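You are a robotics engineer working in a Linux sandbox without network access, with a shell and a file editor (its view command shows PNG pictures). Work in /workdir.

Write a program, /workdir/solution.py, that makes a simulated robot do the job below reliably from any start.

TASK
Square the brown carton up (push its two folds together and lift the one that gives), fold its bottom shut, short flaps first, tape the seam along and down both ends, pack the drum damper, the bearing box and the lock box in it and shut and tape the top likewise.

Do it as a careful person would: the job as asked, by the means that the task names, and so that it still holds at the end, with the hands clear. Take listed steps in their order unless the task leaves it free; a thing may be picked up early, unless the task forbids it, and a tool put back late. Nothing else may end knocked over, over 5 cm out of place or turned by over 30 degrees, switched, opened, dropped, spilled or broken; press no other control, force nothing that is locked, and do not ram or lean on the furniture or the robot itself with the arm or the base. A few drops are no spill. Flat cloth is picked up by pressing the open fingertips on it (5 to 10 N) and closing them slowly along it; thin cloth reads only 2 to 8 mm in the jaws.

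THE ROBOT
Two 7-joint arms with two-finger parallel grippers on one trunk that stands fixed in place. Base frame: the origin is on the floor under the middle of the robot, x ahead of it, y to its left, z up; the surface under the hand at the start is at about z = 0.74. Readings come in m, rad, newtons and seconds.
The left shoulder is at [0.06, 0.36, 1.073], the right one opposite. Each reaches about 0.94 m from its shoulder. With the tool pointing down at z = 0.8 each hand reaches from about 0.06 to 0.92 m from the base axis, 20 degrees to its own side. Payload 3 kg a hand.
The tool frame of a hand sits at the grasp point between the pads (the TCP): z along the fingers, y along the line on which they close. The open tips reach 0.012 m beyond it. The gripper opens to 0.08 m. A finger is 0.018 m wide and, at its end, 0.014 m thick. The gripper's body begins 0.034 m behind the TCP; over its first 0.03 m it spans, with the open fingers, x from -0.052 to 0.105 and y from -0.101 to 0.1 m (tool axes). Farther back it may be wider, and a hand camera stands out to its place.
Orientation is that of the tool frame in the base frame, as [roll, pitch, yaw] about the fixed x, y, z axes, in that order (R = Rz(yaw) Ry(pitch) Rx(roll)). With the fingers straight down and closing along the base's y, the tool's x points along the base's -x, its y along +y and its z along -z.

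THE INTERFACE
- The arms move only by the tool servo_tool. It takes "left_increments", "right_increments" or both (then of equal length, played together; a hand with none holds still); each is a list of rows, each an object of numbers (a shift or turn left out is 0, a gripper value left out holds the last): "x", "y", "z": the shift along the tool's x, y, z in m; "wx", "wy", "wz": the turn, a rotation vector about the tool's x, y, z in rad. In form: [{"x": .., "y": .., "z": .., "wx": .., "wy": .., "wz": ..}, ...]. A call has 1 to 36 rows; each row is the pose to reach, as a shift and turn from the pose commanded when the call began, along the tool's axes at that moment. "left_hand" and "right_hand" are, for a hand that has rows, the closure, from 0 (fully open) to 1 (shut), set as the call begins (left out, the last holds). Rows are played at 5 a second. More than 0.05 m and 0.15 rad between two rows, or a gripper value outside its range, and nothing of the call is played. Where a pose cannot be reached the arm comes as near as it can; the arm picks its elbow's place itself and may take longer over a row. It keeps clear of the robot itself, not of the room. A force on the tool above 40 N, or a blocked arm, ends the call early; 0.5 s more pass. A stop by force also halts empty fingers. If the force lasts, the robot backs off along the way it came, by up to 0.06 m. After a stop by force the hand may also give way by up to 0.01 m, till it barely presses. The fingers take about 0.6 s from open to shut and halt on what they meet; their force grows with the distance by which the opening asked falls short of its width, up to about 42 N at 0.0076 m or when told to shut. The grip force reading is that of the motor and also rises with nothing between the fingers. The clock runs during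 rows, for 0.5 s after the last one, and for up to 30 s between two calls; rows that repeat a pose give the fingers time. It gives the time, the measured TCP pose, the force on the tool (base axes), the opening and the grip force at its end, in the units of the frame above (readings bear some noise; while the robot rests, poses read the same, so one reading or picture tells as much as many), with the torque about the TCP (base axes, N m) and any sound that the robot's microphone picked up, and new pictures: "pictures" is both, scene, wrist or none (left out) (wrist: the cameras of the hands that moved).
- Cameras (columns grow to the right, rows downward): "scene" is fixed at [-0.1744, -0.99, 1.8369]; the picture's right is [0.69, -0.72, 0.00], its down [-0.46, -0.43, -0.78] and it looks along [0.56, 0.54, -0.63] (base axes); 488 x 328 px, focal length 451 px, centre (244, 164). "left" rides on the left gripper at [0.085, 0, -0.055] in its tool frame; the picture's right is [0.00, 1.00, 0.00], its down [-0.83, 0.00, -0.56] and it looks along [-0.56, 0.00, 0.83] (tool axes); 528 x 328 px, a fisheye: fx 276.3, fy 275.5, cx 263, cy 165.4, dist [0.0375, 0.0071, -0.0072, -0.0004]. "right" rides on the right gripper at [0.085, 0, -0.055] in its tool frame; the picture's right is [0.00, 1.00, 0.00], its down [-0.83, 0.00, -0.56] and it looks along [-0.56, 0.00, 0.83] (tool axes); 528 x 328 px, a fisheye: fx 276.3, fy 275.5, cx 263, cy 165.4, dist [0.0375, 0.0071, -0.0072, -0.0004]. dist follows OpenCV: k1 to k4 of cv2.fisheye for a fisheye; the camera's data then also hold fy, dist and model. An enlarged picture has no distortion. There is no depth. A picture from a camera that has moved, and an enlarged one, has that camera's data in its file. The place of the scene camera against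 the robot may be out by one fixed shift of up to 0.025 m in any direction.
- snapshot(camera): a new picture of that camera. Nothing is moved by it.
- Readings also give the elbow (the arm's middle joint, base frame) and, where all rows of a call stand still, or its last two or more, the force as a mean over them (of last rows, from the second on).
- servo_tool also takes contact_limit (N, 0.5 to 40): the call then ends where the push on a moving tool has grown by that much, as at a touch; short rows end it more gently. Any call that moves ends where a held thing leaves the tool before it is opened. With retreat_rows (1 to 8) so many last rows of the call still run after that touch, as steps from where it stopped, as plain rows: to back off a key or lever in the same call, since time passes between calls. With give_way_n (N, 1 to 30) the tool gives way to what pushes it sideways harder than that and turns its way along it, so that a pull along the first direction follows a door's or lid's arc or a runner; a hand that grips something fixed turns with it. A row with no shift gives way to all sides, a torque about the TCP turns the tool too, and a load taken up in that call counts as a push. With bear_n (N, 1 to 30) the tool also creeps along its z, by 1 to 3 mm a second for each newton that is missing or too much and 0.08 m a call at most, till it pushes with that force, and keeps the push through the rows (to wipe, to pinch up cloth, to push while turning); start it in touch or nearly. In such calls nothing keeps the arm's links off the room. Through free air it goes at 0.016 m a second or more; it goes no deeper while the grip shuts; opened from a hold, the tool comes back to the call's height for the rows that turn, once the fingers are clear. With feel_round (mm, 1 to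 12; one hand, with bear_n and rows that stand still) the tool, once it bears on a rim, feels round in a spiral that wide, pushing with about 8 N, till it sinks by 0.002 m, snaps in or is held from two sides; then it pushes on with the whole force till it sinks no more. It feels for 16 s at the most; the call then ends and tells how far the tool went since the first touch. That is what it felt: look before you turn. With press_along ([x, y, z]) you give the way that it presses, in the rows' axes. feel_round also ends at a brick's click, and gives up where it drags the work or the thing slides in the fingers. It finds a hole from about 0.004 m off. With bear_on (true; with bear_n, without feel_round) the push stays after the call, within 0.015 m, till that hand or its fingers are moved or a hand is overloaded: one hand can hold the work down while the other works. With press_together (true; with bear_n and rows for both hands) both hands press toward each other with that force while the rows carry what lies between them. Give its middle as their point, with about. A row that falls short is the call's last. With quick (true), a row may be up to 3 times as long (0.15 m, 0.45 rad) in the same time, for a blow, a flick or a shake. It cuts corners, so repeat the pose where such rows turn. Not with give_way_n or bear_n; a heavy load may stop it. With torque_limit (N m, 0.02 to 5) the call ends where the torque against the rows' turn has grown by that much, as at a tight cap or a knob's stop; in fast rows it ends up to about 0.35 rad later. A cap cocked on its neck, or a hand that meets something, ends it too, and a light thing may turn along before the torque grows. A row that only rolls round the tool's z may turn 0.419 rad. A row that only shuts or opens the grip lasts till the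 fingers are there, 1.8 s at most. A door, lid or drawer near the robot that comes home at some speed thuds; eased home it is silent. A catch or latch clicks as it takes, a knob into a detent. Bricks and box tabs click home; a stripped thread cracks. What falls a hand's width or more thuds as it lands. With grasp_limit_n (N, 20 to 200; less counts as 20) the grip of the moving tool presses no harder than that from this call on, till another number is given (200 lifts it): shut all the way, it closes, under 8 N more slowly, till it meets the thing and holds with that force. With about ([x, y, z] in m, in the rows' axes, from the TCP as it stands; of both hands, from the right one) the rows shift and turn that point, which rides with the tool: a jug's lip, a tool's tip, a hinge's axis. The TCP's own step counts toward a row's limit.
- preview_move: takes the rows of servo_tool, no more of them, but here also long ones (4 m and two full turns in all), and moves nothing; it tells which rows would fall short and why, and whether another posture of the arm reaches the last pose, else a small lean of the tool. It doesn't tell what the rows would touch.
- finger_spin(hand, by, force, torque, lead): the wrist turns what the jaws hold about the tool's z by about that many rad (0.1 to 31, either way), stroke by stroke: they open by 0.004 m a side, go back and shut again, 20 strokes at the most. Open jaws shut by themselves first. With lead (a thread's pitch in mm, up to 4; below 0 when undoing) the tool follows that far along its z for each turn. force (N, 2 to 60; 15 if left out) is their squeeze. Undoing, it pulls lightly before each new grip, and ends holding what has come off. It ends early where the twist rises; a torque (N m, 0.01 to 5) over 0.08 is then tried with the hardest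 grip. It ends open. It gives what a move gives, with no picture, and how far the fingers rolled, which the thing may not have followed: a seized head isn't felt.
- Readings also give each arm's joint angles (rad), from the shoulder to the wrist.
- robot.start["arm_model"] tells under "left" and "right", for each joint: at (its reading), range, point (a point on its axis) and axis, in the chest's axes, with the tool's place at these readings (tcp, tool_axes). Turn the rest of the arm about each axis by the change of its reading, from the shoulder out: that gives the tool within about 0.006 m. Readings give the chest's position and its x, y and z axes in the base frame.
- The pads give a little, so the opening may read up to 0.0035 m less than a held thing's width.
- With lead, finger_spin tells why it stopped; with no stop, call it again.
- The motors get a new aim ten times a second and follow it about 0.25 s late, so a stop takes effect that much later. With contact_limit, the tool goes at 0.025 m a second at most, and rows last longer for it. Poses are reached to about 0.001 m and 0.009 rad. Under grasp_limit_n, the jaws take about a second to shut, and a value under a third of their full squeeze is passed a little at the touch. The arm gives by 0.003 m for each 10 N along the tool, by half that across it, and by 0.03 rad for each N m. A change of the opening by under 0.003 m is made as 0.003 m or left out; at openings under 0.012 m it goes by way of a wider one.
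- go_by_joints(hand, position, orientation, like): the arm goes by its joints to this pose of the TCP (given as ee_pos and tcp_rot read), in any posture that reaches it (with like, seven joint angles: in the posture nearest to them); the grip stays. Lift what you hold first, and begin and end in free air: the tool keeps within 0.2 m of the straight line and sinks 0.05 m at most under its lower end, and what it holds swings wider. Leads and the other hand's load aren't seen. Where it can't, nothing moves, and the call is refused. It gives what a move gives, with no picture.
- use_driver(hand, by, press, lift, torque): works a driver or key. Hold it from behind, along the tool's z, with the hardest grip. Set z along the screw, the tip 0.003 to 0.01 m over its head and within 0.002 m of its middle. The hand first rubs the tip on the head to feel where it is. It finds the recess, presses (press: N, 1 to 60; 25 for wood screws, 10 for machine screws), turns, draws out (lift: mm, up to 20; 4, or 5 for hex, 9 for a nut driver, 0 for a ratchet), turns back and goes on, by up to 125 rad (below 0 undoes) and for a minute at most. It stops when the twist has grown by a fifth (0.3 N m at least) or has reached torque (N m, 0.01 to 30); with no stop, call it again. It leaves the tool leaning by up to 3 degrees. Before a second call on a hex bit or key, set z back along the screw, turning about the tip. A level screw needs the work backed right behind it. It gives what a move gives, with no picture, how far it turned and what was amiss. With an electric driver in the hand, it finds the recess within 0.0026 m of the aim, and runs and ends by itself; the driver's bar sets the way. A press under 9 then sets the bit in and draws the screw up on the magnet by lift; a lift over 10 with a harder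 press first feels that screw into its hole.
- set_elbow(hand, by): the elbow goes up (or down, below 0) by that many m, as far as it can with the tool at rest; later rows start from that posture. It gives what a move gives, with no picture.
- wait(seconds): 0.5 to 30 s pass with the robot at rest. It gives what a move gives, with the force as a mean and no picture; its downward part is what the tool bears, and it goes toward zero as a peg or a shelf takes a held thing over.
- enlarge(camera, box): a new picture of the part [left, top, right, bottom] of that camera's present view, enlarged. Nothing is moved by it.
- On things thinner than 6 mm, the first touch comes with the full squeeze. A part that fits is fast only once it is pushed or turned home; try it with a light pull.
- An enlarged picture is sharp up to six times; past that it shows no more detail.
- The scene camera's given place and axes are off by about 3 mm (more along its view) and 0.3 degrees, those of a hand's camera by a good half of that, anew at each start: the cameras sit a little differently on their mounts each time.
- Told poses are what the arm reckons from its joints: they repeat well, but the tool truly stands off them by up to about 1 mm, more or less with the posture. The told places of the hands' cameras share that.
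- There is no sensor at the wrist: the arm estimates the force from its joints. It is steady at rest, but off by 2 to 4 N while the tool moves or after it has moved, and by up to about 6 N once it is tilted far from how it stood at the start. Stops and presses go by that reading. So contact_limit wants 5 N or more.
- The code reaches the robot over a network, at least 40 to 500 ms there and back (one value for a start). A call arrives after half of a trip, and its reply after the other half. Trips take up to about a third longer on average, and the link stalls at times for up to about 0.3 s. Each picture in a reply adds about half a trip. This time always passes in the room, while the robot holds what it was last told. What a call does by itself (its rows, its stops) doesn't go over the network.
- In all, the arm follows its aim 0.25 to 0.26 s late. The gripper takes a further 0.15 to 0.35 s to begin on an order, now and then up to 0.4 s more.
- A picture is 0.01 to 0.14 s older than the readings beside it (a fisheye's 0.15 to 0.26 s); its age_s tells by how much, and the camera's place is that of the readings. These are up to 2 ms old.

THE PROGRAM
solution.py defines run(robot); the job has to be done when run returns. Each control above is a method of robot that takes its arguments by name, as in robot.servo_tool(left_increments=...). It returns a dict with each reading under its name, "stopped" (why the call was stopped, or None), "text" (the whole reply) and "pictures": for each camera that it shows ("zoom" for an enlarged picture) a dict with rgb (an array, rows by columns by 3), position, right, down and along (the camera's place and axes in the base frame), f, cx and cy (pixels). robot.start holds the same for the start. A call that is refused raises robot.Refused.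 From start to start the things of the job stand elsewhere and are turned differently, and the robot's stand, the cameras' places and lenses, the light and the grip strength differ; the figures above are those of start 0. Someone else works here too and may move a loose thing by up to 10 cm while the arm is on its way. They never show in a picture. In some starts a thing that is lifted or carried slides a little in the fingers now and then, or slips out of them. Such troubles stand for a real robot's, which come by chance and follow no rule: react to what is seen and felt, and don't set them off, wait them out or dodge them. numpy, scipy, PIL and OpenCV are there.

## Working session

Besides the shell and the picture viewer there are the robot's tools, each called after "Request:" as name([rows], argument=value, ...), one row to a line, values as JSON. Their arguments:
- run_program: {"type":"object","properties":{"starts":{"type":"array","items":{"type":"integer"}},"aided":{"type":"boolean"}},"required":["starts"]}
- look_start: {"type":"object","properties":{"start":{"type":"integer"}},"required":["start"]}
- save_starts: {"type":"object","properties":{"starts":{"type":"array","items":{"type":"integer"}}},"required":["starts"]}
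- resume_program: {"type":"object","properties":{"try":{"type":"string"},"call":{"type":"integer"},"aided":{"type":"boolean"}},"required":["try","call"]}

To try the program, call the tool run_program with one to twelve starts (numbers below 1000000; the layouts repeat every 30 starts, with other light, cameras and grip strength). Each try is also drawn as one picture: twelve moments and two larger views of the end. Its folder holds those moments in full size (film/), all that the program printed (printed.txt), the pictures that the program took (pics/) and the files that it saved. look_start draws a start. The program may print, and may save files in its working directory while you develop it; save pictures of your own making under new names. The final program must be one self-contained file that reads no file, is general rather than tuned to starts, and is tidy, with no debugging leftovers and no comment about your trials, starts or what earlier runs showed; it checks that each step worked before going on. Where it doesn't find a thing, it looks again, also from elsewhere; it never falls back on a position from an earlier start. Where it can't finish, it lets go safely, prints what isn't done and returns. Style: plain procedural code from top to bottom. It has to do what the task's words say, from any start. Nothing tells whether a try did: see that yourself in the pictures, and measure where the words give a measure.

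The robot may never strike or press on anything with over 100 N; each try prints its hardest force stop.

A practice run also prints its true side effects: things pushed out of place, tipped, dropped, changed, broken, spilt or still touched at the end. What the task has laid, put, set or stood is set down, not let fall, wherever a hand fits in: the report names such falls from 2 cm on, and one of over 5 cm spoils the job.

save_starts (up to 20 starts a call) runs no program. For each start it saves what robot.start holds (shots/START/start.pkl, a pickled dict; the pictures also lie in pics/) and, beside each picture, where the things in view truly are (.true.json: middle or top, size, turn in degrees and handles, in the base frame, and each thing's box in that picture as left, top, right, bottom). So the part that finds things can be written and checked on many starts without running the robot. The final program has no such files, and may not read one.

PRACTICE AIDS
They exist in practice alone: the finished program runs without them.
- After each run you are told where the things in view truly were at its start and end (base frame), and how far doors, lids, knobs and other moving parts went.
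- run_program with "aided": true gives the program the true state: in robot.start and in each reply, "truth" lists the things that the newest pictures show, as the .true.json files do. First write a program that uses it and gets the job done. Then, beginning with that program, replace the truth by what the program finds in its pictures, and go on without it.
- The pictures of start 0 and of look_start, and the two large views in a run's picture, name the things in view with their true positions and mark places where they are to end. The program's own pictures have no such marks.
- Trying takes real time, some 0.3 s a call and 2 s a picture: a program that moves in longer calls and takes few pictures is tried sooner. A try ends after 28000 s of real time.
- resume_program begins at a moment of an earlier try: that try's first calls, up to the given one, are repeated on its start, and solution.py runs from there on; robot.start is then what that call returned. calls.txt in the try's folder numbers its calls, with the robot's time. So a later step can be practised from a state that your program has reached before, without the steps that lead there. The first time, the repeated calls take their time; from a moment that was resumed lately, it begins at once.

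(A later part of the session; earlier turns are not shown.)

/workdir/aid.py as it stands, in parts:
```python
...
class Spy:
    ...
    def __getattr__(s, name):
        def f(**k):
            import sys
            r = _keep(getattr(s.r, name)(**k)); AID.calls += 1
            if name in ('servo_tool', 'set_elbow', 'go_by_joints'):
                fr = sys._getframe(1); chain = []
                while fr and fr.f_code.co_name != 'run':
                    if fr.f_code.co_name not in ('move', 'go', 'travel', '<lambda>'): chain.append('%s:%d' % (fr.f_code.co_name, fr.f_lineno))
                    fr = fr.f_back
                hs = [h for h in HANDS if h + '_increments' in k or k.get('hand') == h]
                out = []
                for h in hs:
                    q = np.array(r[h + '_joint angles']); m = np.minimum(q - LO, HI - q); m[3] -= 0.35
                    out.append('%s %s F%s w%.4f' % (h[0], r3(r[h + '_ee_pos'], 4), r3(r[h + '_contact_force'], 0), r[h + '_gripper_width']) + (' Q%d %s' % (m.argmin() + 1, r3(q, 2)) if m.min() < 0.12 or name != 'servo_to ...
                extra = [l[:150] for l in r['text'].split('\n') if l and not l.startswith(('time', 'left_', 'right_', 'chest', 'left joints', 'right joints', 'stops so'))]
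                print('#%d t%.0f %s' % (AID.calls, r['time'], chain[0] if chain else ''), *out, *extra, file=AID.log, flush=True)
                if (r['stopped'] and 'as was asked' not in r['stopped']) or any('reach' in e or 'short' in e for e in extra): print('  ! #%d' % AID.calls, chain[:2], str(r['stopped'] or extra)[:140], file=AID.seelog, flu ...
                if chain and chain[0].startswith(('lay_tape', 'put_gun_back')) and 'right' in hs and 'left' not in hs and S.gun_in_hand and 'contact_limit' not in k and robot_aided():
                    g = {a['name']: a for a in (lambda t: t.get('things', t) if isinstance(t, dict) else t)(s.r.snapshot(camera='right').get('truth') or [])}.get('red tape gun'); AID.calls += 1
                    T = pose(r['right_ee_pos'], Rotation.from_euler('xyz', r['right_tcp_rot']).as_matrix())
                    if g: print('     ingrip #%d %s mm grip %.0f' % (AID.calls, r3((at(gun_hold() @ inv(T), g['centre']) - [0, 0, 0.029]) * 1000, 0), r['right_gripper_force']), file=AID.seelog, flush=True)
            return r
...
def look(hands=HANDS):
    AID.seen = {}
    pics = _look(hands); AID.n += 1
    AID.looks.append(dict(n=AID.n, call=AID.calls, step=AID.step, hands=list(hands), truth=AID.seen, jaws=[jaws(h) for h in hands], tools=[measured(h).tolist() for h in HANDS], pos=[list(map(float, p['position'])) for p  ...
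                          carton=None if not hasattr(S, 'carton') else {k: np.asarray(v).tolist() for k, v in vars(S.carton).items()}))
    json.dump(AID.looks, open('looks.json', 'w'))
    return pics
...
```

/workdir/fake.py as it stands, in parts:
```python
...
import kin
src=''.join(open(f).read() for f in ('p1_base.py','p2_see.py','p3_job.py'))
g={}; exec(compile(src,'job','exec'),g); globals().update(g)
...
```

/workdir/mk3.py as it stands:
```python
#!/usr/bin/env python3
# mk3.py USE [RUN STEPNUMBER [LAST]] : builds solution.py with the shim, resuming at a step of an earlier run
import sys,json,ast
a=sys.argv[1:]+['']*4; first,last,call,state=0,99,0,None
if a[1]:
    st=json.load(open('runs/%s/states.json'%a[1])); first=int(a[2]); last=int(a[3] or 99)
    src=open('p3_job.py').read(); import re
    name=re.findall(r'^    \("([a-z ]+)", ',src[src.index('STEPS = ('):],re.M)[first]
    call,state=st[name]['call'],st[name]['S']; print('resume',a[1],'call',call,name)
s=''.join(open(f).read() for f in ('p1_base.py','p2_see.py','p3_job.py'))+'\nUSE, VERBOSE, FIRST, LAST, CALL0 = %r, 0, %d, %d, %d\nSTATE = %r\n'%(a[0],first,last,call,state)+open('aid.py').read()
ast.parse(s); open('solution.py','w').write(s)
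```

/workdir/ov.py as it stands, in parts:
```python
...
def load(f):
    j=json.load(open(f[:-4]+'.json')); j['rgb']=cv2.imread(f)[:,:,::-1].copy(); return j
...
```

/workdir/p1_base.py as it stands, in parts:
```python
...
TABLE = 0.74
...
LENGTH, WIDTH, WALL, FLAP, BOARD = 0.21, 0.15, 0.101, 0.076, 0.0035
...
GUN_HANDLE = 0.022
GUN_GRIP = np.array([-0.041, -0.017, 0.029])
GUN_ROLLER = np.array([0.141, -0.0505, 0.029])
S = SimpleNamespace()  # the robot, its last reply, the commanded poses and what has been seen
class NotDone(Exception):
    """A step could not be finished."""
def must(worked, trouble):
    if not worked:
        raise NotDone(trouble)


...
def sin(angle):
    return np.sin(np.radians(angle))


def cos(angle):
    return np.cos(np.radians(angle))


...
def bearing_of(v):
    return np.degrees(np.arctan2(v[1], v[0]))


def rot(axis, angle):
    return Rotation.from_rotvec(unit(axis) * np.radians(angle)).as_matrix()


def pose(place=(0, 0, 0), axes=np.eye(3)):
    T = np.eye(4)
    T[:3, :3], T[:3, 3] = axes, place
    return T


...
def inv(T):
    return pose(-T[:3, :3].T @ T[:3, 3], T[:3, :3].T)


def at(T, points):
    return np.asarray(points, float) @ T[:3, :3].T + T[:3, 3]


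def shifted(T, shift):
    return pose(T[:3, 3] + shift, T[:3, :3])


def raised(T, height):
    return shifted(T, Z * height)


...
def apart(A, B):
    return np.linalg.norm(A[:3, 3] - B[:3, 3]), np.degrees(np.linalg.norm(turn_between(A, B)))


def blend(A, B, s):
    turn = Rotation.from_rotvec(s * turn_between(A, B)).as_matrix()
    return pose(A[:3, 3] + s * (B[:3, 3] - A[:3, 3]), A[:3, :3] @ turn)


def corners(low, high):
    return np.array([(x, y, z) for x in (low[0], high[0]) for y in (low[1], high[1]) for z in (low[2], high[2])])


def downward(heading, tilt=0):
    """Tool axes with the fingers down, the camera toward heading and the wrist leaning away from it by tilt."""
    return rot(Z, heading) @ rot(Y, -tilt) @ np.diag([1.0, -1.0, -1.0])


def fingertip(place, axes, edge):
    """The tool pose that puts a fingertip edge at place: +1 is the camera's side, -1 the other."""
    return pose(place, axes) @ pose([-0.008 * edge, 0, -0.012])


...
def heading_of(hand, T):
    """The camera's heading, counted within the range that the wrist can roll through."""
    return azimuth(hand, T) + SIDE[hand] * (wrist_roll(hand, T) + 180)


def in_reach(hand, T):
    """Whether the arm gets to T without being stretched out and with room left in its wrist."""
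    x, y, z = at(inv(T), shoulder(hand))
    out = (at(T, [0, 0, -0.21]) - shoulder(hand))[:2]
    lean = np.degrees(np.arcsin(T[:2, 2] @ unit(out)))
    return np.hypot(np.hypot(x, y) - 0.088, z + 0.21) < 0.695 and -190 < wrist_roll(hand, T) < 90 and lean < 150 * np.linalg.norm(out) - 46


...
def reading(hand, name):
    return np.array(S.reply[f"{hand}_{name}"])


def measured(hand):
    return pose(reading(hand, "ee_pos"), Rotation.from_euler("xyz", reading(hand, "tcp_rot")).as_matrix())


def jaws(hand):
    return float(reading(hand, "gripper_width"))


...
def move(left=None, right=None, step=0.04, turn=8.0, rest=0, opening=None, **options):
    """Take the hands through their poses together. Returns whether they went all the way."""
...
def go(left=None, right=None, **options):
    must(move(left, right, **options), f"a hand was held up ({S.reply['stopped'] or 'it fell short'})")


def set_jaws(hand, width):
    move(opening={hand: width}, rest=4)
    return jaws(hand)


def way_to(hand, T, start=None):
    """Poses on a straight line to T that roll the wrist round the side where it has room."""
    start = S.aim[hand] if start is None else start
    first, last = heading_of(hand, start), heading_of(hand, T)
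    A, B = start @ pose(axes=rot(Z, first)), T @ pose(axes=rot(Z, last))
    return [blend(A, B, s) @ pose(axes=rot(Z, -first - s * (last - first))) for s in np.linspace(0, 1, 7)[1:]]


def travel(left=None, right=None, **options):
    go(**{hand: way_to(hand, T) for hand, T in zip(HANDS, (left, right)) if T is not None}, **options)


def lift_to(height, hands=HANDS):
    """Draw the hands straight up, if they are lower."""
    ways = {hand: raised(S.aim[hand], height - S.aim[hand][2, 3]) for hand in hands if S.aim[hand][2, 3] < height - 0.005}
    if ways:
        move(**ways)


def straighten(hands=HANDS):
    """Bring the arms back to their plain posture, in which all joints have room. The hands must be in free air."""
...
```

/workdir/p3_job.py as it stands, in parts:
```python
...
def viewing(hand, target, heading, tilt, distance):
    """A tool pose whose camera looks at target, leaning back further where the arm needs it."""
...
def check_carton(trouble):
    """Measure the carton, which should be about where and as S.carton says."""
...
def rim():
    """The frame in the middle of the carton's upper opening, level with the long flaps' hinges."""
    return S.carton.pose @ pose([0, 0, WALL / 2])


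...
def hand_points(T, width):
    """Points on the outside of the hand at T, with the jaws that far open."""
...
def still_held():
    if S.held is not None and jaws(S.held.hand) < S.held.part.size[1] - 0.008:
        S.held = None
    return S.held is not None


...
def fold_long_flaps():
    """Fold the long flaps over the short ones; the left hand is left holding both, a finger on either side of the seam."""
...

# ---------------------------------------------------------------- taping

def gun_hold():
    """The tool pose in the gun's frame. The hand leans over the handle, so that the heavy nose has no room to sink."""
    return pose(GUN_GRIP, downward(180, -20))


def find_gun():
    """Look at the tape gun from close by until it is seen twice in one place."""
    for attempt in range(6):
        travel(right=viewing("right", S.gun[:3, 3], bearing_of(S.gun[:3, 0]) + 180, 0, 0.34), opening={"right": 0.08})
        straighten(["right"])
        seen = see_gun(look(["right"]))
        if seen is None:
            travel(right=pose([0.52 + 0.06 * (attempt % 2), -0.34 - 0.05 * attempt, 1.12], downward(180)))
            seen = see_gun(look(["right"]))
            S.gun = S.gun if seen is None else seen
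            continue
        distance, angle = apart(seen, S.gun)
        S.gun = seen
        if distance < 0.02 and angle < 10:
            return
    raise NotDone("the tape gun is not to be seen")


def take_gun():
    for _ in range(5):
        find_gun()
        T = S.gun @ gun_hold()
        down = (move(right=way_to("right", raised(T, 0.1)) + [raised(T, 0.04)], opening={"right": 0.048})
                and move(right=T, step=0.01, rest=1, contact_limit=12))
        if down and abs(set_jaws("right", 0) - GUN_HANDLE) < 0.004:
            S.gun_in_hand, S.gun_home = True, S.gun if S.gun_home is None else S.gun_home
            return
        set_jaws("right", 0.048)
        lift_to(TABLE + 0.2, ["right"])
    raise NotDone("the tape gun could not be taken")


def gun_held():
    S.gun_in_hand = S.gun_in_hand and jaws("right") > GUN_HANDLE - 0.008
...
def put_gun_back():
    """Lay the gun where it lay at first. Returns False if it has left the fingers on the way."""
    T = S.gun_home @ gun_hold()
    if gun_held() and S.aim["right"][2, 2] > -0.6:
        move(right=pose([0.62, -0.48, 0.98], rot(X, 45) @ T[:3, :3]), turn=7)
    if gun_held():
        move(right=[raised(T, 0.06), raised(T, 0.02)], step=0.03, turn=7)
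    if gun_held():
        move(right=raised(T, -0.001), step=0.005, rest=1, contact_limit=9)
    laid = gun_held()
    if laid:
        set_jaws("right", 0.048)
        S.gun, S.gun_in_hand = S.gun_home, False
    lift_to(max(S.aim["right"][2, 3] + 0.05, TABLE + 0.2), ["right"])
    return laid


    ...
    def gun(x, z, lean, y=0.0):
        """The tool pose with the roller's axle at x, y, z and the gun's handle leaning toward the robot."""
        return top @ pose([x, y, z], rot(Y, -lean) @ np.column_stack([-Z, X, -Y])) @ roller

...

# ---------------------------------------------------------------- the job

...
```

```bash
cd /workdir && for s in 0 10; do grep -A28 "taping the top" runs/045_start$s/moves.txt | tail -23 | cut -c1-130; echo; done; python3 - <<'E'
import json,glob
for f in sorted(glob.glob('shots/*/pics/*scene*.true.json'),key=lambda f:int(f.split('/')[1])):
    t=json.load(open(f)); t=t.get('things',t) if isinstance(t,dict) else t
    print(f.split('/')[1],[(a['name'][:12],[round(v,2) for v in a.get('centre',a.get('top'))[:2]],a.get('yaw')) for a in t if 'carton' not in a['name'] and a['name'] not in ('drum damper','bearing box','lock box')])
E
```

```text
#281 t561 roll:880 r [0.7778, -0.1319, 1.0574] F[2.0, -2.0, -5.0] w0.0218
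#282 t563 roll:880 r [0.8138, -0.0826, 0.9787] F[1.0, -2.0, -7.0] w0.0218
#283 t565 roll:880 r [0.799, -0.0828, 0.9797] F[7.0, -3.0, -7.0] w0.0218 heard: rip
#284 t566 roll:880 r [0.7984, -0.0828, 0.9795] F[8.0, -2.0, -7.0] w0.0218
#285 t568 roll:880 r [0.7978, -0.0834, 0.9897] F[7.0, -2.0, -6.0] w0.0218 heard: snap, rip
#286 t572 roll:880 r [0.7857, -0.0818, 1.0437] F[3.0, -2.0, -5.0] w0.0218 heard: rip, rip, rip
#287 t574 roll:880 r [0.7836, -0.0818, 1.0437] F[4.0, -2.0, 1.0] w0.0218
#288 t576 roll:880 r [0.7645, -0.0812, 1.0438] F[3.0, -1.0, 0.0] w0.0218 heard: rip
#289 t577 roll:880 r [0.7646, -0.081, 1.0437] F[4.0, -1.0, 2.0] w0.0218
#290 t579 roll:880 r [0.7399, -0.0819, 1.0436] F[4.0, -0.0, 4.0] w0.0218 heard: rip
#291 t581 roll:880 r [0.7046, -0.0803, 1.0436] F[5.0, -1.0, 4.0] w0.0218 heard: rip
#292 t583 lay_tape:902 l [0.5657, 0.0023, 0.9048] F[1.0, -1.0, -3.0] w0.0518
#293 t588 lay_tape:903 l [0.6815, -0.0217, 0.8793] F[-3.0, -5.0, -5.0] w0.0638
#294 t589 lay_tape:904 l [0.6813, -0.0207, 0.8592] F[-4.0, -5.0, 2.0] w0.0638
#295 t597 roll:880 r [0.5417, -0.0789, 1.0366] F[3.0, -2.0, 2.0] w0.0218 heard: rip, rip, rip, rip, rip
#296 t601 roll:880 r [0.4825, -0.0779, 1.0259] F[3.0, -1.0, 2.0] w0.0218 heard: rip, rip
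#297 t608 roll:880 r [0.3892, -0.0763, 0.9373] F[-4.0, -1.0, -4.0] w0.0218 Q4 [-0.19, 0.18, 0.43, 2.7, 1.78, 1.43, -0.87] heard: r
#298 t610 roll:880 r [0.3892, -0.0763, 0.9374] F[-4.0, -1.0, -4.0] w0.0218 Q4 [-0.19, 0.18, 0.43, 2.7, 1.78, 1.43, -0.87]
#299 t612 roll:880 r [0.3884, -0.0772, 0.9175] F[-1.0, -0.0, -4.0] w0.0218 Q4 [-0.19, 0.26, 0.42, 2.68, 1.77, 1.42, -0.93]
#300 t613 roll:880 r [0.3886, -0.0768, 0.9015] F[-2.0, -1.0, -4.0] w0.0218 Q4 [-0.18, 0.32, 0.41, 2.66, 1.76, 1.41, -0.97]
#301 t617 roll:880 r [0.442, -0.0772, 0.9527] F[1.0, -1.0, -8.0] w0.0218 Q4 [-0.2, 0.22, 0.42, 2.57, 1.74, 1.41, -0.4] heard: snap
#302 t619 lay_tape:914 r [0.4001, -0.0768, 0.9529] F[2.0, -1.0, -6.0] w0.0218 Q4 [-0.2, 0.14, 0.44, 2.7, 1.79, 1.44, -0.44]
#303 t622 lay_tape:915 l [0.6604, 0.074, 1.0089] F[-1.0, -6.0, -4.0] w0.0638 r [0.4271, -0.2974, 1.0531] F[2.0, 0.0, -6.0] w0.0218

#296 t606 roll:880 r [0.7851, -0.1358, 1.0588] F[-2.0, 4.0, -4.0] w0.0218
#297 t608 roll:880 r [0.8213, -0.0874, 0.9792] F[-2.0, 4.0, -4.0] w0.0218
#298 t610 roll:880 r [0.8068, -0.087, 0.9798] F[4.0, 3.0, -5.0] w0.0218
#299 t611 roll:880 r [0.8034, -0.0877, 0.9801] F[5.0, 5.0, -5.0] w0.0218 heard: rip
#300 t613 roll:880 r [0.804, -0.0876, 0.99] F[3.0, 5.0, -6.0] w0.0218
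#301 t618 roll:880 r [0.7917, -0.0865, 1.0443] F[-1.0, 4.0, -5.0] w0.0218 heard: rip, rip
#302 t619 roll:880 r [0.79, -0.0858, 1.0426] F[-0.0, 3.0, -1.0] w0.0218 heard: rip
#303 t620 roll:880 r [0.79, -0.0858, 1.0426] F[-0.0, 3.0, 2.0] w0.0218
#304 t621 roll:880 r [0.79, -0.0858, 1.0426] F[-0.0, 3.0, 2.0] w0.0218
#305 t622 roll:880 r [0.79, -0.0858, 1.0425] F[0.0, 3.0, 4.0] w0.0218
#306 t624 roll:880 r [0.7714, -0.0853, 1.0425] F[1.0, 5.0, 6.0] w0.0218 heard: rip
#307 t627 roll:880 r [0.7463, -0.0843, 1.0428] F[-0.0, 5.0, 5.0] w0.0218 heard: rip
#308 t629 roll:880 r [0.7112, -0.0832, 1.0426] F[1.0, 5.0, 6.0] w0.0218 heard: rip
#309 t631 lay_tape:902 l [0.5724, 0.0019, 0.9048] F[1.0, -1.0, 1.0] w0.0516
#310 t636 lay_tape:903 l [0.6879, -0.0224, 0.8783] F[-0.0, -1.0, -0.0] w0.0636
#311 t637 lay_tape:904 l [0.6877, -0.0228, 0.8593] F[-3.0, 0.0, 9.0] w0.0638
#312 t645 roll:880 r [0.5494, -0.0776, 1.0349] F[1.0, 4.0, 7.0] w0.0218 heard: rip, rip, rip, rip, rip
#313 t648 roll:880 r [0.4907, -0.075, 1.0241] F[-1.0, 4.0, 6.0] w0.0218 heard: rip, rip
#314 t656 roll:880 r [0.3972, -0.0715, 0.935] F[-6.0, 4.0, -4.0] w0.0218 Q4 [-0.18, 0.2, 0.43, 2.69, 1.82, 1.42, -0.88] heard: rip
#315 t657 roll:880 r [0.3972, -0.0717, 0.935] F[-6.0, 4.0, -4.0] w0.0218 Q4 [-0.18, 0.2, 0.43, 2.69, 1.82, 1.42, -0.88]
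#316 t659 roll:880 r [0.3966, -0.0719, 0.9155] F[-4.0, 6.0, -5.0] w0.0218 Q4 [-0.17, 0.28, 0.42, 2.67, 1.81, 1.41, -0.94]
#317 t661 roll:880 r [0.3968, -0.0717, 0.8997] F[-5.0, 4.0, -3.0] w0.0218 Q4 [-0.17, 0.34, 0.41, 2.65, 1.8, 1.4, -0.98]
#318 t665 roll:880 r [0.4493, -0.0744, 0.9502] F[-4.0, 6.0, -5.0] w0.0218 heard: snap, rip

0 []
1 []
2 []
3 []
4 [('red tape gun', [0.79, -0.53], -2.0), ('leaflet', [1.0, -0.07], -98.0)]
5 []
6 [('red tape gun', [0.76, -0.5], 6.0)]
7 []
8 []
9 []
10 []
11 []
12 []
13 []
14 []
15 [('red tape gun', [0.77, -0.58], 17.0)]
16 []
17 []
18 []
19 []
```

```bash
cd /workdir && cp p3_job.py p3_job_047.py && python3 - <<'E'
s=open('p3_job.py').read()
a=s.index('# ---------------------------------------------------------------- taping'); b=s.index('# ---------------------------------------------------------------- the job')
new='''# ---------------------------------------------------------------- taping

# The tool pose in the gun's frame. The hand leans over the handle, so that the heavy nose has no room to sink.
GUN_HOLD = pose(GUN_GRIP, downward(180, -20))


def find_gun():
    """Look at the tape gun from close by until it is seen twice in one place."""
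    for attempt in range(7):
        heading = 180 + np.clip(bearing_of(S.gun[:3, 0]), -30, 30)
        travel(right=viewing("right", S.gun[:3, 3], heading, 0, 0.34), opening={"right": 0.08})
        straighten(["right"])
        seen = see_gun(look(["right"]))
        if seen is None:
            travel(right=pose([0.52 + 0.06 * (attempt % 2), -0.3 - 0.05 * attempt, 1.12], downward(180)))
            seen = see_gun(look(["right"]))
            S.gun = S.gun if seen is None else seen
            continue
        distance, angle = apart(seen, S.gun)
        S.gun = seen
        if distance < 0.02 and angle < 10:
            return
    raise NotDone("the tape gun is not to be seen lying on its side")


def grip_gun(grip):
    T = S.gun @ grip
    down = (move(right=way_to("right", raised(T, 0.1)) + [raised(T, 0.04)], opening={"right": 0.048})
            and move(right=T, step=0.01, rest=1, contact_limit=12))
    S.gun_in_hand = down and abs(set_jaws("right", 0) - GUN_HANDLE) < 0.004
    if not S.gun_in_hand:
        release_gun()
    return S.gun_in_hand


def release_gun():
    set_jaws("right", 0.048)
    S.gun_in_hand = False
    lift_to(max(S.aim["right"][2, 3] + 0.05, TABLE + 0.2), ["right"])


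def gun_held():
    S.gun_in_hand = S.gun_in_hand and jaws("right") > GUN_HANDLE - 0.008 and reading("right", "gripper_force") > 5
    return S.gun_in_hand


def slide_gun_home():
    """Slide a gun that has fallen toward its place, as far as the wrist can turn it."""
    for share in (1, 0.75, 0.5, 0.25):
        there = blend(S.gun, S.gun_home, share)
        for grip in (GUN_HOLD, pose(GUN_GRIP, downward(180, 5)), pose(GUN_GRIP, downward(0, 15)), pose(GUN_GRIP, downward(0, -5))):
            turn = heading_of("right", there @ grip) - heading_of("right", S.gun @ grip)
            if in_reach("right", S.gun @ grip) and in_reach("right", there @ grip) and abs(turn) < 181:
                if grip_gun(grip):
                    move(right=[raised(blend(S.gun, there, s), 0.003) @ grip for s in np.linspace(0, 1, 9)] + [there @ grip], step=0.02, rest=1)
                    release_gun()
                    S.gun = there
                return
    raise NotDone("the tape gun lies out of reach")


def take_gun():
    for _ in range(7):
        find_gun()
        S.gun_home = S.gun if S.gun_home is None else S.gun_home
        if apart(S.gun, S.gun_home)[1] > 45:
            slide_gun_home()
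        elif grip_gun(GUN_HOLD):
            return
    raise NotDone("the tape gun could not be taken")


def put_gun_back():
    """Lay the gun, held flat, where it lay at first, and see to it if it has left the fingers on the way."""
    T = S.gun_home @ GUN_HOLD
    if gun_held():
        move(right=[raised(T, 0.035), raised(T, 0.015)], step=0.03, rest=1)
    if gun_held():
        move(right=raised(T, -0.001), step=0.005, rest=1, contact_limit=9)
    release_gun()
    for _ in range(5):
        find_gun()
        distance, angle = apart(S.gun, S.gun_home)
        if distance < 0.02 and angle < 12:
            return
        slide_gun_home()
    raise NotDone("the tape gun could not be put back")


def gun_at(x, z, lean, y=0.0):
    """The tool pose with the roller's axle at x, y, z from the middle of the seam and the handle leaning toward the robot."""
    return S.seam @ pose([x, y, z], rot(Y, -lean) @ np.column_stack([-Z, X, -Y])) @ S.roller


def roller_place(T):
    return at(inv(S.seam) @ T @ inv(S.roller), [0, 0, 0])


def beside_carton():
    """Tool poses low over the table, from the gun held flat to its hanging with the roller down."""
    low = TABLE + 0.055 - S.seam[2, 3]
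    flat, hanging = S.seam @ pose([0.14, -0.27, low + 0.01]), gun_at(0.14, low, 12, -0.2) @ inv(S.roller)
    return [raised(blend(flat, hanging, s), 0.015 * sin(180 * s)) @ S.roller for s in np.linspace(0, 1, 7)]


def bring_gun():
    """Carry the gun behind the carton's far end. Returns whether it is still in the hand."""
    S.seam, S.roller = rim() @ pose([0, 0, BOARD / 2]), pose(-GUN_ROLLER) @ GUN_HOLD
    behind = [gun_at(0.14, -WALL / 2, 12, -0.12), gun_at(0.14, -WALL / 2, 12), gun_at(0.132, -WALL / 2, 3)]
    there = move(right=[raised(S.aim["right"], 0.035)] + beside_carton() + behind, step=0.03, turn=7, rest=2)
    must(there or not gun_held(), "the tape gun met something on its way to the carton")
    return gun_held()


def withdraw_gun():
    """Take the gun off the carton, from wherever the roller is, and hold it flat beside it."""
    x, y, z = roller_place(S.aim["right"])
    if abs(y) < 0.1:
        clear = shifted(S.aim["right"], S.seam[:3, :3] @ [0.02 * np.sign(x), 0, 0.04 * (z > -0.02)])
        move(right=clear, step=0.01)
        move(right=shifted(clear, S.seam[:3, 1] * -0.16), step=0.03)
    if gun_held() and S.aim["right"][2, 2] > -0.6:
        move(right=beside_carton()[::-1], step=0.03, turn=7)


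def lay_tape():
    """Roll a strip up the far end, along the seam and down the near end, while the left hand holds the flaps shut.

    On the ends the roller's pressure is told by its lag behind the aim, on the seam by the force reading.
    """
    def lag():
        return roller_place(measured("right"))[0] - roller_place(S.aim["right"])[0]

    def from_side(z):
        return S.seam @ fingertip([0.02, 0.055, z], downward(90, -45), 1)

    def roll(path, step=0.004):
        go(right=path, step=step, turn=3.5, rest=2)
        must(gun_held() and jaws("right") < handle + 0.0015, "the roller is caught")
        return S.sounds

    leg, handle, slack, weight, start, strip = -WALL / 2, jaws("right"), lag(), reading("right", "contact_force")[2], [], []
    for x in (0.116, 0.112, 0.112, 0.112):
        start += roll(gun_at(x, leg, 3))
        lack = 0.1187 - x - (lag() - slack) + 0.002 * ("rip" not in start)
        S.seam = S.seam @ pose([-np.clip(lack, -0.005, 0.005), 0, 0])
        if x < 0.115 and abs(lack) < 0.0015:
            break
    start += roll(gun_at(0.112, leg + 0.01, 3), 0.005)
    must(start[-1:] == ["rip"], "the tape does not stick")
    for z in np.arange(0.008, 0.04, 0.003):
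        strip += roll(gun_at(0.112, z, 3))
        if lag() - slack < 0.0025:
            break
    S.roller = pose([0.008 - z, 0, 0]) @ S.roller
    strip += roll([gun_at(0.11, 0.015, 3), gun_at(0.099, 0.015, 3)])
    for x, tries in ((0.099, 6), (0.08, 2), (0.055, 2), (0.02, 1)):
        for _ in range(tries):
            strip += roll(gun_at(x, 0.0115, 3), 0.005)
            lack = 10 - (reading("right", "contact_force")[2] - weight)
            if abs(lack) < 3:
                break
            S.roller = pose([np.clip(lack * 0.00018, -0.002, 0.002), 0, 0]) @ S.roller
    go([shifted(S.aim["left"], [-0.01, 0, 0.025]), shifted(S.aim["left"], [-0.02, 0.08, 0.05])], step=0.02)
    go([S.seam @ pose([-0.07, 0.14, 0.08], downward(150)), S.seam @ pose([-0.02, 0.13, 0.07], downward(95, -10)), from_side(0.02)], opening={"left": 0.064})
    go(from_side(-0.003), step=0.008, rest=1)
    for part in np.split(np.linspace(0, 1, 12), 2):
        strip += roll([gun_at(0.02 - 0.12 * s, 0.0115 - 0.0015 * s, 3 + 32 * s) for s in part], 0.006)
    strip += roll([gun_at(-0.112, 0.011, 40), gun_at(-0.124, 0.007, 48), gun_at(-0.128, -0.003, 54), gun_at(-0.124, -0.011, 58), gun_at(-0.117, -0.015, 60)])
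    S.seam = S.seam @ pose([np.clip(0.0028 + lag() - slack, -0.003, 0.004), 0, 0])
    strip += roll([gun_at(-0.117, -0.017, 60), gun_at(-0.117, leg + 0.016, 60)], 0.005)
    must("snap" not in strip and strip.count("rip") > 7, "the strip broke on the way")
    end = roll(gun_at(-0.117, leg, 60), 0.005)
    for x, lean in ((-0.1185, 42), (-0.1175, 38), (-0.116, 36)):
        end += roll(gun_at(x, leg, lean), 0.005)
        if end[-1:] == ["snap"]:
            return
    raise NotDone("the blade did not cut the tape")


def tape_seam(which):
    S.gun_home = None
    for _ in range(7):
        take_gun()
        if not bring_gun():
            release_gun()
            continue
        try:
            lay_tape()
            whole = True
        except NotDone as trouble:
            print(f"Taping the {which} anew: {trouble}.")
            whole = False
        withdraw_gun()
        go([raised(S.aim["left"], 0.05), shifted(S.aim["left"], [-0.02, 0.1, 0.15])], step=0.03)
        put_gun_back()
        shut = min(check_carton(f"the carton was upset while its {which} was taped").long) > 80
        if whole and shut and see_tape(look()):
            return
        fold_long_flaps()
    raise NotDone(f"the tape does not hold the {which} shut")


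'''
s=s[:a]+new+s[b:]
s=s.replace('''        if gun_held():
            put_gun_back()
        if still_held():''','''        if gun_held():
            withdraw_gun()
            put_gun_back()
        if still_held():''')
open('p3_job.py','w').write(s)
t=open('aid.py').read()
t=t.replace("('lay_tape', 'put_gun_back')","('bring_gun', 'withdraw_gun')").replace("gun_hold()","GUN_HOLD")
open('aid.py','w').write(t)
E
cat fake.py | head -70
```

```text
import sys,json,copy,numpy as np
from kin import fk,ik,M
import kin
src=''.join(open(f).read() for f in ('p1_base.py','p2_see.py','p3_job.py'))
g={}; exec(compile(src,'job','exec'),g); globals().update(g)
LO,HI=np.array(M['left']['range']).T
def follow(h,q,B,null=None):
    A=fk(h,q); d,a=apart(A,B); n=max(1,int(np.ceil(max(d/0.02,a/4))))
    for j in range(n):
        T=blend(A,B,(j+1)/n)
        for k in range(3):
            C,P,W=fk(h,q,True)
            e=np.r_[T[:3,3]-C[:3,3],0.3*Rotation.from_matrix(T[:3,:3]@C[:3,:3].T).as_rotvec()]
            J=np.vstack([np.cross(W,C[:3,3]-P).T,0.3*W.T])
            free=np.ones(7)
            for r in range(2):
                Jp=(J*free).T@np.linalg.inv((J*free)@J.T+1e-5*np.eye(6)); dq=Jp@e
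                hit=(q+dq<LO)|(q+dq>HI)
                if not hit.any(): break
                free[hit]=0
            if null is not None: dq+=(np.eye(7)-Jp@J)@null(q)
            q=np.clip(q+dq*min(1,0.3/max(abs(dq).max(),1e-9)),LO,HI)
    return q
import os; TRACE=os.environ.get('TRACE')
class Fake:
    class Refused(Exception): pass
    def __init__(s):
        s.q={h:np.array(M[h]['at']) for h in HANDS}; s.cmd={h:fk(h,s.q[h]) for h in HANDS}; s.w={h:0.08 for h in HANDS}; s.t=0; s.start=s.reply(); s.worst={}
    def reply(s):
        r=dict(stopped=None,text='heard: '+('rip snap' if getattr(s,'cut',0) else 'rip'),time=s.t)
        for h in HANDS:
            T=s.cmd[h]; r.update({h+'_ee_pos':T[:3,3],h+'_tcp_rot':Rotation.from_matrix(T[:3,:3]).as_euler('xyz'),h+'_contact_force':np.array([0,10*SIDE[h],0]),h+'_gripper_width':s.w[h],h+'_joint angles':s.q[h]})
        return r
    def servo_tool(s,**k):
        fr=sys._getframe(1)
        while fr.f_code.co_name in ('move','go','travel','roll','set_jaws','lift_to'): fr=fr.f_back
        s.cut=fr.f_code.co_name=='lay_tape' and 'lean' in fr.f_locals
        where='%s:%d'%(fr.f_code.co_name,fr.f_lineno-OFF); n=0
        for h in HANDS:
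            if h+'_hand' in k:
                s.w[h]=0.08*(1-k[h+'_hand'])
                if s.w[h]==0: s.w[h]={'take_gun':0.022,'carry_by_flap':0.003}.get(fr.f_code.co_name,PARTS.get(fr.f_locals.get('name'),(0,0))[1])
            A=s.cmd[h]; rows=k.get(h+'_increments',[]); n=max(n,len(rows)); bad=None
            for r in rows:
                B=A@pose([r['x'],r['y'],r['z']],Rotation.from_rotvec([r['wx'],r['wy'],r['wz']]).as_matrix())
                d,a=apart(s.cmd[h],B); assert d<=0.05 and a<=8.59,(where,d,a)
                q0=s.q[h]; q=s.q[h]=follow(h,q0,B); s.cmd[h]=B
                m=np.minimum(q-LO-0.45*(np.arange(7)==3),HI-q); T,P,W=fk(h,q,True); e=apart(T,B)[0]; jump=abs(q-q0).max()
                low=hand_points(B,s.w[h])[:,2].min()-TABLE; arm=min(P[3][2]-0.07,P[4][2]-0.06)-TABLE
                sc=min(m.min()-0.12,(0.002-e)*100,0.4-jump,(arm-0.06)*5)
                if sc<0 and (bad is None or sc<bad[0]): bad=(sc,'%s %s q%d margin %.2f err %.3f jump %.2f arm %.2f'%(where,h,m.argmin()+1,m.min(),e,jump,arm),np.round(q,2).tolist(),np.round(B[:3,3],3).tolist())
            if rows and TRACE and where.startswith(TRACE): print('      T',where,h,np.round(s.q[h],2).tolist())
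            if bad: print('   ',*bad[1:])
        s.t+=n*0.2+0.7; return s.reply()
    def go_by_joints(s,hand,position,orientation,like):
        q0=s.q[hand]; s.q[hand]=follow(hand,np.array(like),pose(position,Rotation.from_euler('xyz',orientation).as_matrix()))
        if TRACE: print('      J',hand,np.round(q0,2),np.round(like,2),np.round(s.q[hand],2))
        s.t+=2; return s.reply()
    def set_elbow(s,hand,by):
        for i in range(40): s.q[hand]=follow(hand,s.q[hand],s.cmd[hand],lambda q:np.array([0,0,-0.1*np.clip(q[2],-.5,.5),0,0,0,0]))
        s.t+=2; return s.reply()
OFF=len((open('p1_base.py').read()+open('p2_see.py').read()).split('\n'))-1
def trial(flat,parts,gun,edge=0.545,last=99):
    r=Fake(); g['look']=lambda hands=HANDS:[]
    def table(p): S.edge=edge
    g['see_table']=table; g['is_table']=lambda P: bool(np.all((P[:,0]>edge)&(P[:,1]<0.47)))
    st={'n':0}
    def see_flat(p):
        st['n']+=1
        return on_table(*flat[:2],flat[2]+90)@pose([0,-0.075,0]) if st['n']<3 else on_table(S.spot[0],S.spot[1]-0.075)
```

```bash
cd /workdir && sed -i 's/go(\[raised(S.aim\["left"\], 0.05), shifted(S.aim\["left"\], \[-0.02, 0.1, 0.15\])\], step=0.03)/go([raised(S.aim["left"], 0.08), shifted(S.aim["left"], [-0.02, 0.1, 0.15])], step=0.03)/' p3_job.py && sed -i "s/{'take_gun':0.022/{'grip_gun':0.022/; s/h+'_gripper_width':s.w\[h\],/h+'_gripper_width':s.w[h],h+'_gripper_force':30,/; s/text='heard: '+('rip snap' if getattr(s,'cut',0) else 'rip')/text='heard: '+('rip snap' if getattr(s,'cut',0) else 'rip rip')/" fake.py && sed -n 70,100p fake.py && time python3 fake.py 6 12 19 2>&1 | cut -c1-200 | tail -40
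```

```text
        return on_table(*flat[:2],flat[2]+90)@pose([0,-0.075,0]) if st['n']<3 else on_table(S.spot[0],S.spot[1]-0.075)
    g['see_flat']=see_flat; g['see_gun']=lambda p:on_table(*gun)
    g['see_part']=lambda p,name,near=None: near or SimpleNamespace(name=name,size=PARTS[name],pose=on_table(*parts[list(PARTS).index(name)]))
    g['see_carton']=lambda p,c:c; g['see_inside']=lambda p,n:True; g['see_tape']=lambda p:True
    def named(n,f):
        def h():
            if last!=99 and n.startswith('packing'): S.carton=SimpleNamespace(pose=pose([0.66,-0.08,0.7925]),shear=0,short=0,long=[-70,-70],lower=90)
            f()
            if n.startswith('clearing'): print('   staged',[(np.round(p.pose[:2,3],2).tolist(),round(bearing_of(p.pose[:3,0]))) for p in S.parts.values()])
        return h
    steps=STEPS; g['STEPS']=[(n,named(n,f)) for i,(n,f) in enumerate(STEPS) if last==99 or i in last]
    if last!=99: S.carton=SimpleNamespace(pose=pose([0.66,-0.08,0.7925]),shear=0,short=0,long=[-70,-70],lower=90)
    g['run'](r); print('   time',round(r.t))
L={0:((.75,-.13,-108),[(.66,.07,12),(.70,.17,-73),(.86,.17,8)],(.84,-.57,10)),
1:((.74,-.18,-121),[(.71,.01,-8),(.69,.2,-69),(.84,.21,-35)],(.75,-.52,-8)),
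3:((.67,-.14,-85),[(.8,.06,2),(.72,.18,-51),(.91,.15,-16)],(.84,-.54,24)),
6:((.69,-.17,-63),[(.76,.06,-41),(.61,.15,-84),(.79,.18,-11)],(.76,-.5,6)),
10:((.72,-.1,-112),[(.74,.06,-6),(.6,.1,-89),(.69,.23,-33)],(.73,-.56,17)),
12:((.73,-.17,-83),[(.67,.03,7),(.63,.16,-90),(.9,.09,-24)],(.78,-.6,-5)),
18:((.71,-.17,-97),[(.75,.07,-37),(.6,.06,-100),(.75,.21,-23)],(.78,-.6,-5)),
19:((.65,-.23,-64),[(.67,-.07,6),(.66,.09,-50),(.87,-.05,-1)],(.78,-.62,-5))}
if __name__=='__main__':
    for a in sys.argv[1:]:
        print('start',a); trial(*L[int(a.rstrip('p'))],last=(0,1,2,8,9,10) if a.endswith('p') else 99)
start 6
   staged [([0.73, 0.29], 0), ([0.73, 0.38], 0), ([0.79, 0.18], -11)]
The carton is packed and taped at the bottom and the top.
   time 612
start 12
   staged [([0.73, 0.31], 0), ([0.73, 0.4], 0), ([0.76, 0.22], 0)]
The carton is packed and taped at the bottom and the top.
   time 640
start 19
   staged [([0.73, 0.31], 45), ([0.64, 0.37], 0), ([0.73, 0.19], 45)]
    quarter_turn:346 left q7 margin 0.07 err 0.000 jump 0.10 arm 0.21 [-0.15, 0.75, 0.63, 1.89, 1.98, 0.3, -3.58] [0.658, 0.063, 0.831]
    quarter_turn:347 left q7 margin 0.05 err 0.000 jump 0.01 arm 0.21 [-0.1, 0.78, 0.63, 1.84, 2.02, 0.27, -3.6] [0.658, 0.038, 0.831]
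    quarter_turn:348 left q7 margin 0.08 err 0.000 jump 0.03 arm 0.22 [-0.11, 0.75, 0.64, 1.85, 2.0, 0.26, -3.57] [0.658, 0.038, 0.843]
The carton is packed and taped at the bottom and the top.
   time 643
real	0m15.603s
user	0m15.671s
sys	0m0.064s
```

```bash
cd /workdir && cat > /tmp/chk.py <<'E'
import numpy as np
src=''.join(open(f).read() for f in ('p1_base.py','p2_see.py','p3_job.py')); exec(src)
gunpts=np.vstack([[(0.035+0.054*cos(a),0.009+0.054*sin(a),z) for a in range(0,360,20) for z in (0,0.058)],corners((0.1,-0.0625,0),(0.153,-0.02,0.056)),corners((-0.1535,-0.026,0.015),(-0.027,-0.004,0.043))])
for zc in (0.7923,0.8663):
    S.carton=SimpleNamespace(pose=pose([0.655,-0.08,zc])); S.seam, S.roller = rim() @ pose([0, 0, BOARD / 2]), pose(-GUN_ROLLER) @ GUN_HOLD
    for T in beside_carton()+[gun_at(0.14, -WALL / 2, 12, -0.12), gun_at(0.14, -WALL / 2, 12)]:
        G=at(T@inv(GUN_HOLD),gunpts); H=hand_points(T,0.022)
        print(np.round(T[:3,3],3),'gun low %.3f ymax %.3f xmax %.3f | hand low %.3f ymax %.3f xmax %.3f'%(G[:,2].min()-TABLE,G[:,1].max(),G[:,0].max(),H[:,2].min()-TABLE,H[:,1].max(),H[:,0].max()))
E
python3 /tmp/chk.py
```

```text
[ 0.613 -0.316  0.805] gun low 0.036 ymax -0.237 xmax 0.807 | hand low 0.051 ymax -0.217 xmax 0.648
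[ 0.625 -0.278  0.852] gun low 0.038 ymax -0.206 xmax 0.817 | hand low 0.094 ymax -0.183 xmax 0.671
[ 0.648 -0.252  0.899] gun low 0.041 ymax -0.188 xmax 0.825 | hand low 0.138 ymax -0.171 xmax 0.704
[ 0.68  -0.24   0.939] gun low 0.043 ymax -0.185 xmax 0.830 | hand low 0.175 ymax -0.181 xmax 0.758
[ 0.717 -0.242  0.967] gun low 0.043 ymax -0.195 xmax 0.840 | hand low 0.197 ymax -0.209 xmax 0.812
[ 0.755 -0.256  0.981] gun low 0.042 ymax -0.219 xmax 0.865 | hand low 0.209 ymax -0.236 xmax 0.855
[ 0.79 -0.28  0.98] gun low 0.041 ymax -0.251 xmax 0.885 | hand low 0.202 ymax -0.266 xmax 0.889
[ 0.79  -0.2    0.979] gun low 0.040 ymax -0.171 xmax 0.885 | hand low 0.201 ymax -0.186 xmax 0.889
[ 0.79  -0.08   0.979] gun low 0.040 ymax -0.051 xmax 0.885 | hand low 0.201 ymax -0.066 xmax 0.889
[ 0.613 -0.316  0.805] gun low 0.036 ymax -0.237 xmax 0.807 | hand low 0.051 ymax -0.217 xmax 0.648
[ 0.625 -0.278  0.852] gun low 0.038 ymax -0.206 xmax 0.817 | hand low 0.094 ymax -0.183 xmax 0.671
[ 0.648 -0.252  0.899] gun low 0.041 ymax -0.188 xmax 0.825 | hand low 0.138 ymax -0.171 xmax 0.704
[ 0.68  -0.24   0.939] gun low 0.043 ymax -0.185 xmax 0.830 | hand low 0.175 ymax -0.181 xmax 0.758
[ 0.717 -0.242  0.967] gun low 0.043 ymax -0.195 xmax 0.840 | hand low 0.197 ymax -0.209 xmax 0.812
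[ 0.755 -0.256  0.981] gun low 0.042 ymax -0.219 xmax 0.865 | hand low 0.209 ymax -0.236 xmax 0.855
[ 0.79 -0.28  0.98] gun low 0.041 ymax -0.251 xmax 0.885 | hand low 0.202 ymax -0.266 xmax 0.889
[ 0.79  -0.2    1.053] gun low 0.114 ymax -0.171 xmax 0.885 | hand low 0.275 ymax -0.186 xmax 0.889
[ 0.79  -0.08   1.053] gun low 0.114 ymax -0.051 xmax 0.885 | hand low 0.275 ymax -0.066 xmax 0.889
```

```bash
cd /workdir && sed -i 's/pose(\[0.14, -0.27, low + 0.01\]), gun_at(0.14, low, 12, -0.2)/pose([0.14, -0.28, low + 0.01]), gun_at(0.14, low, 12, -0.21)/' p3_job.py && python3 mk3.py ''
```

```text
(no output)
```

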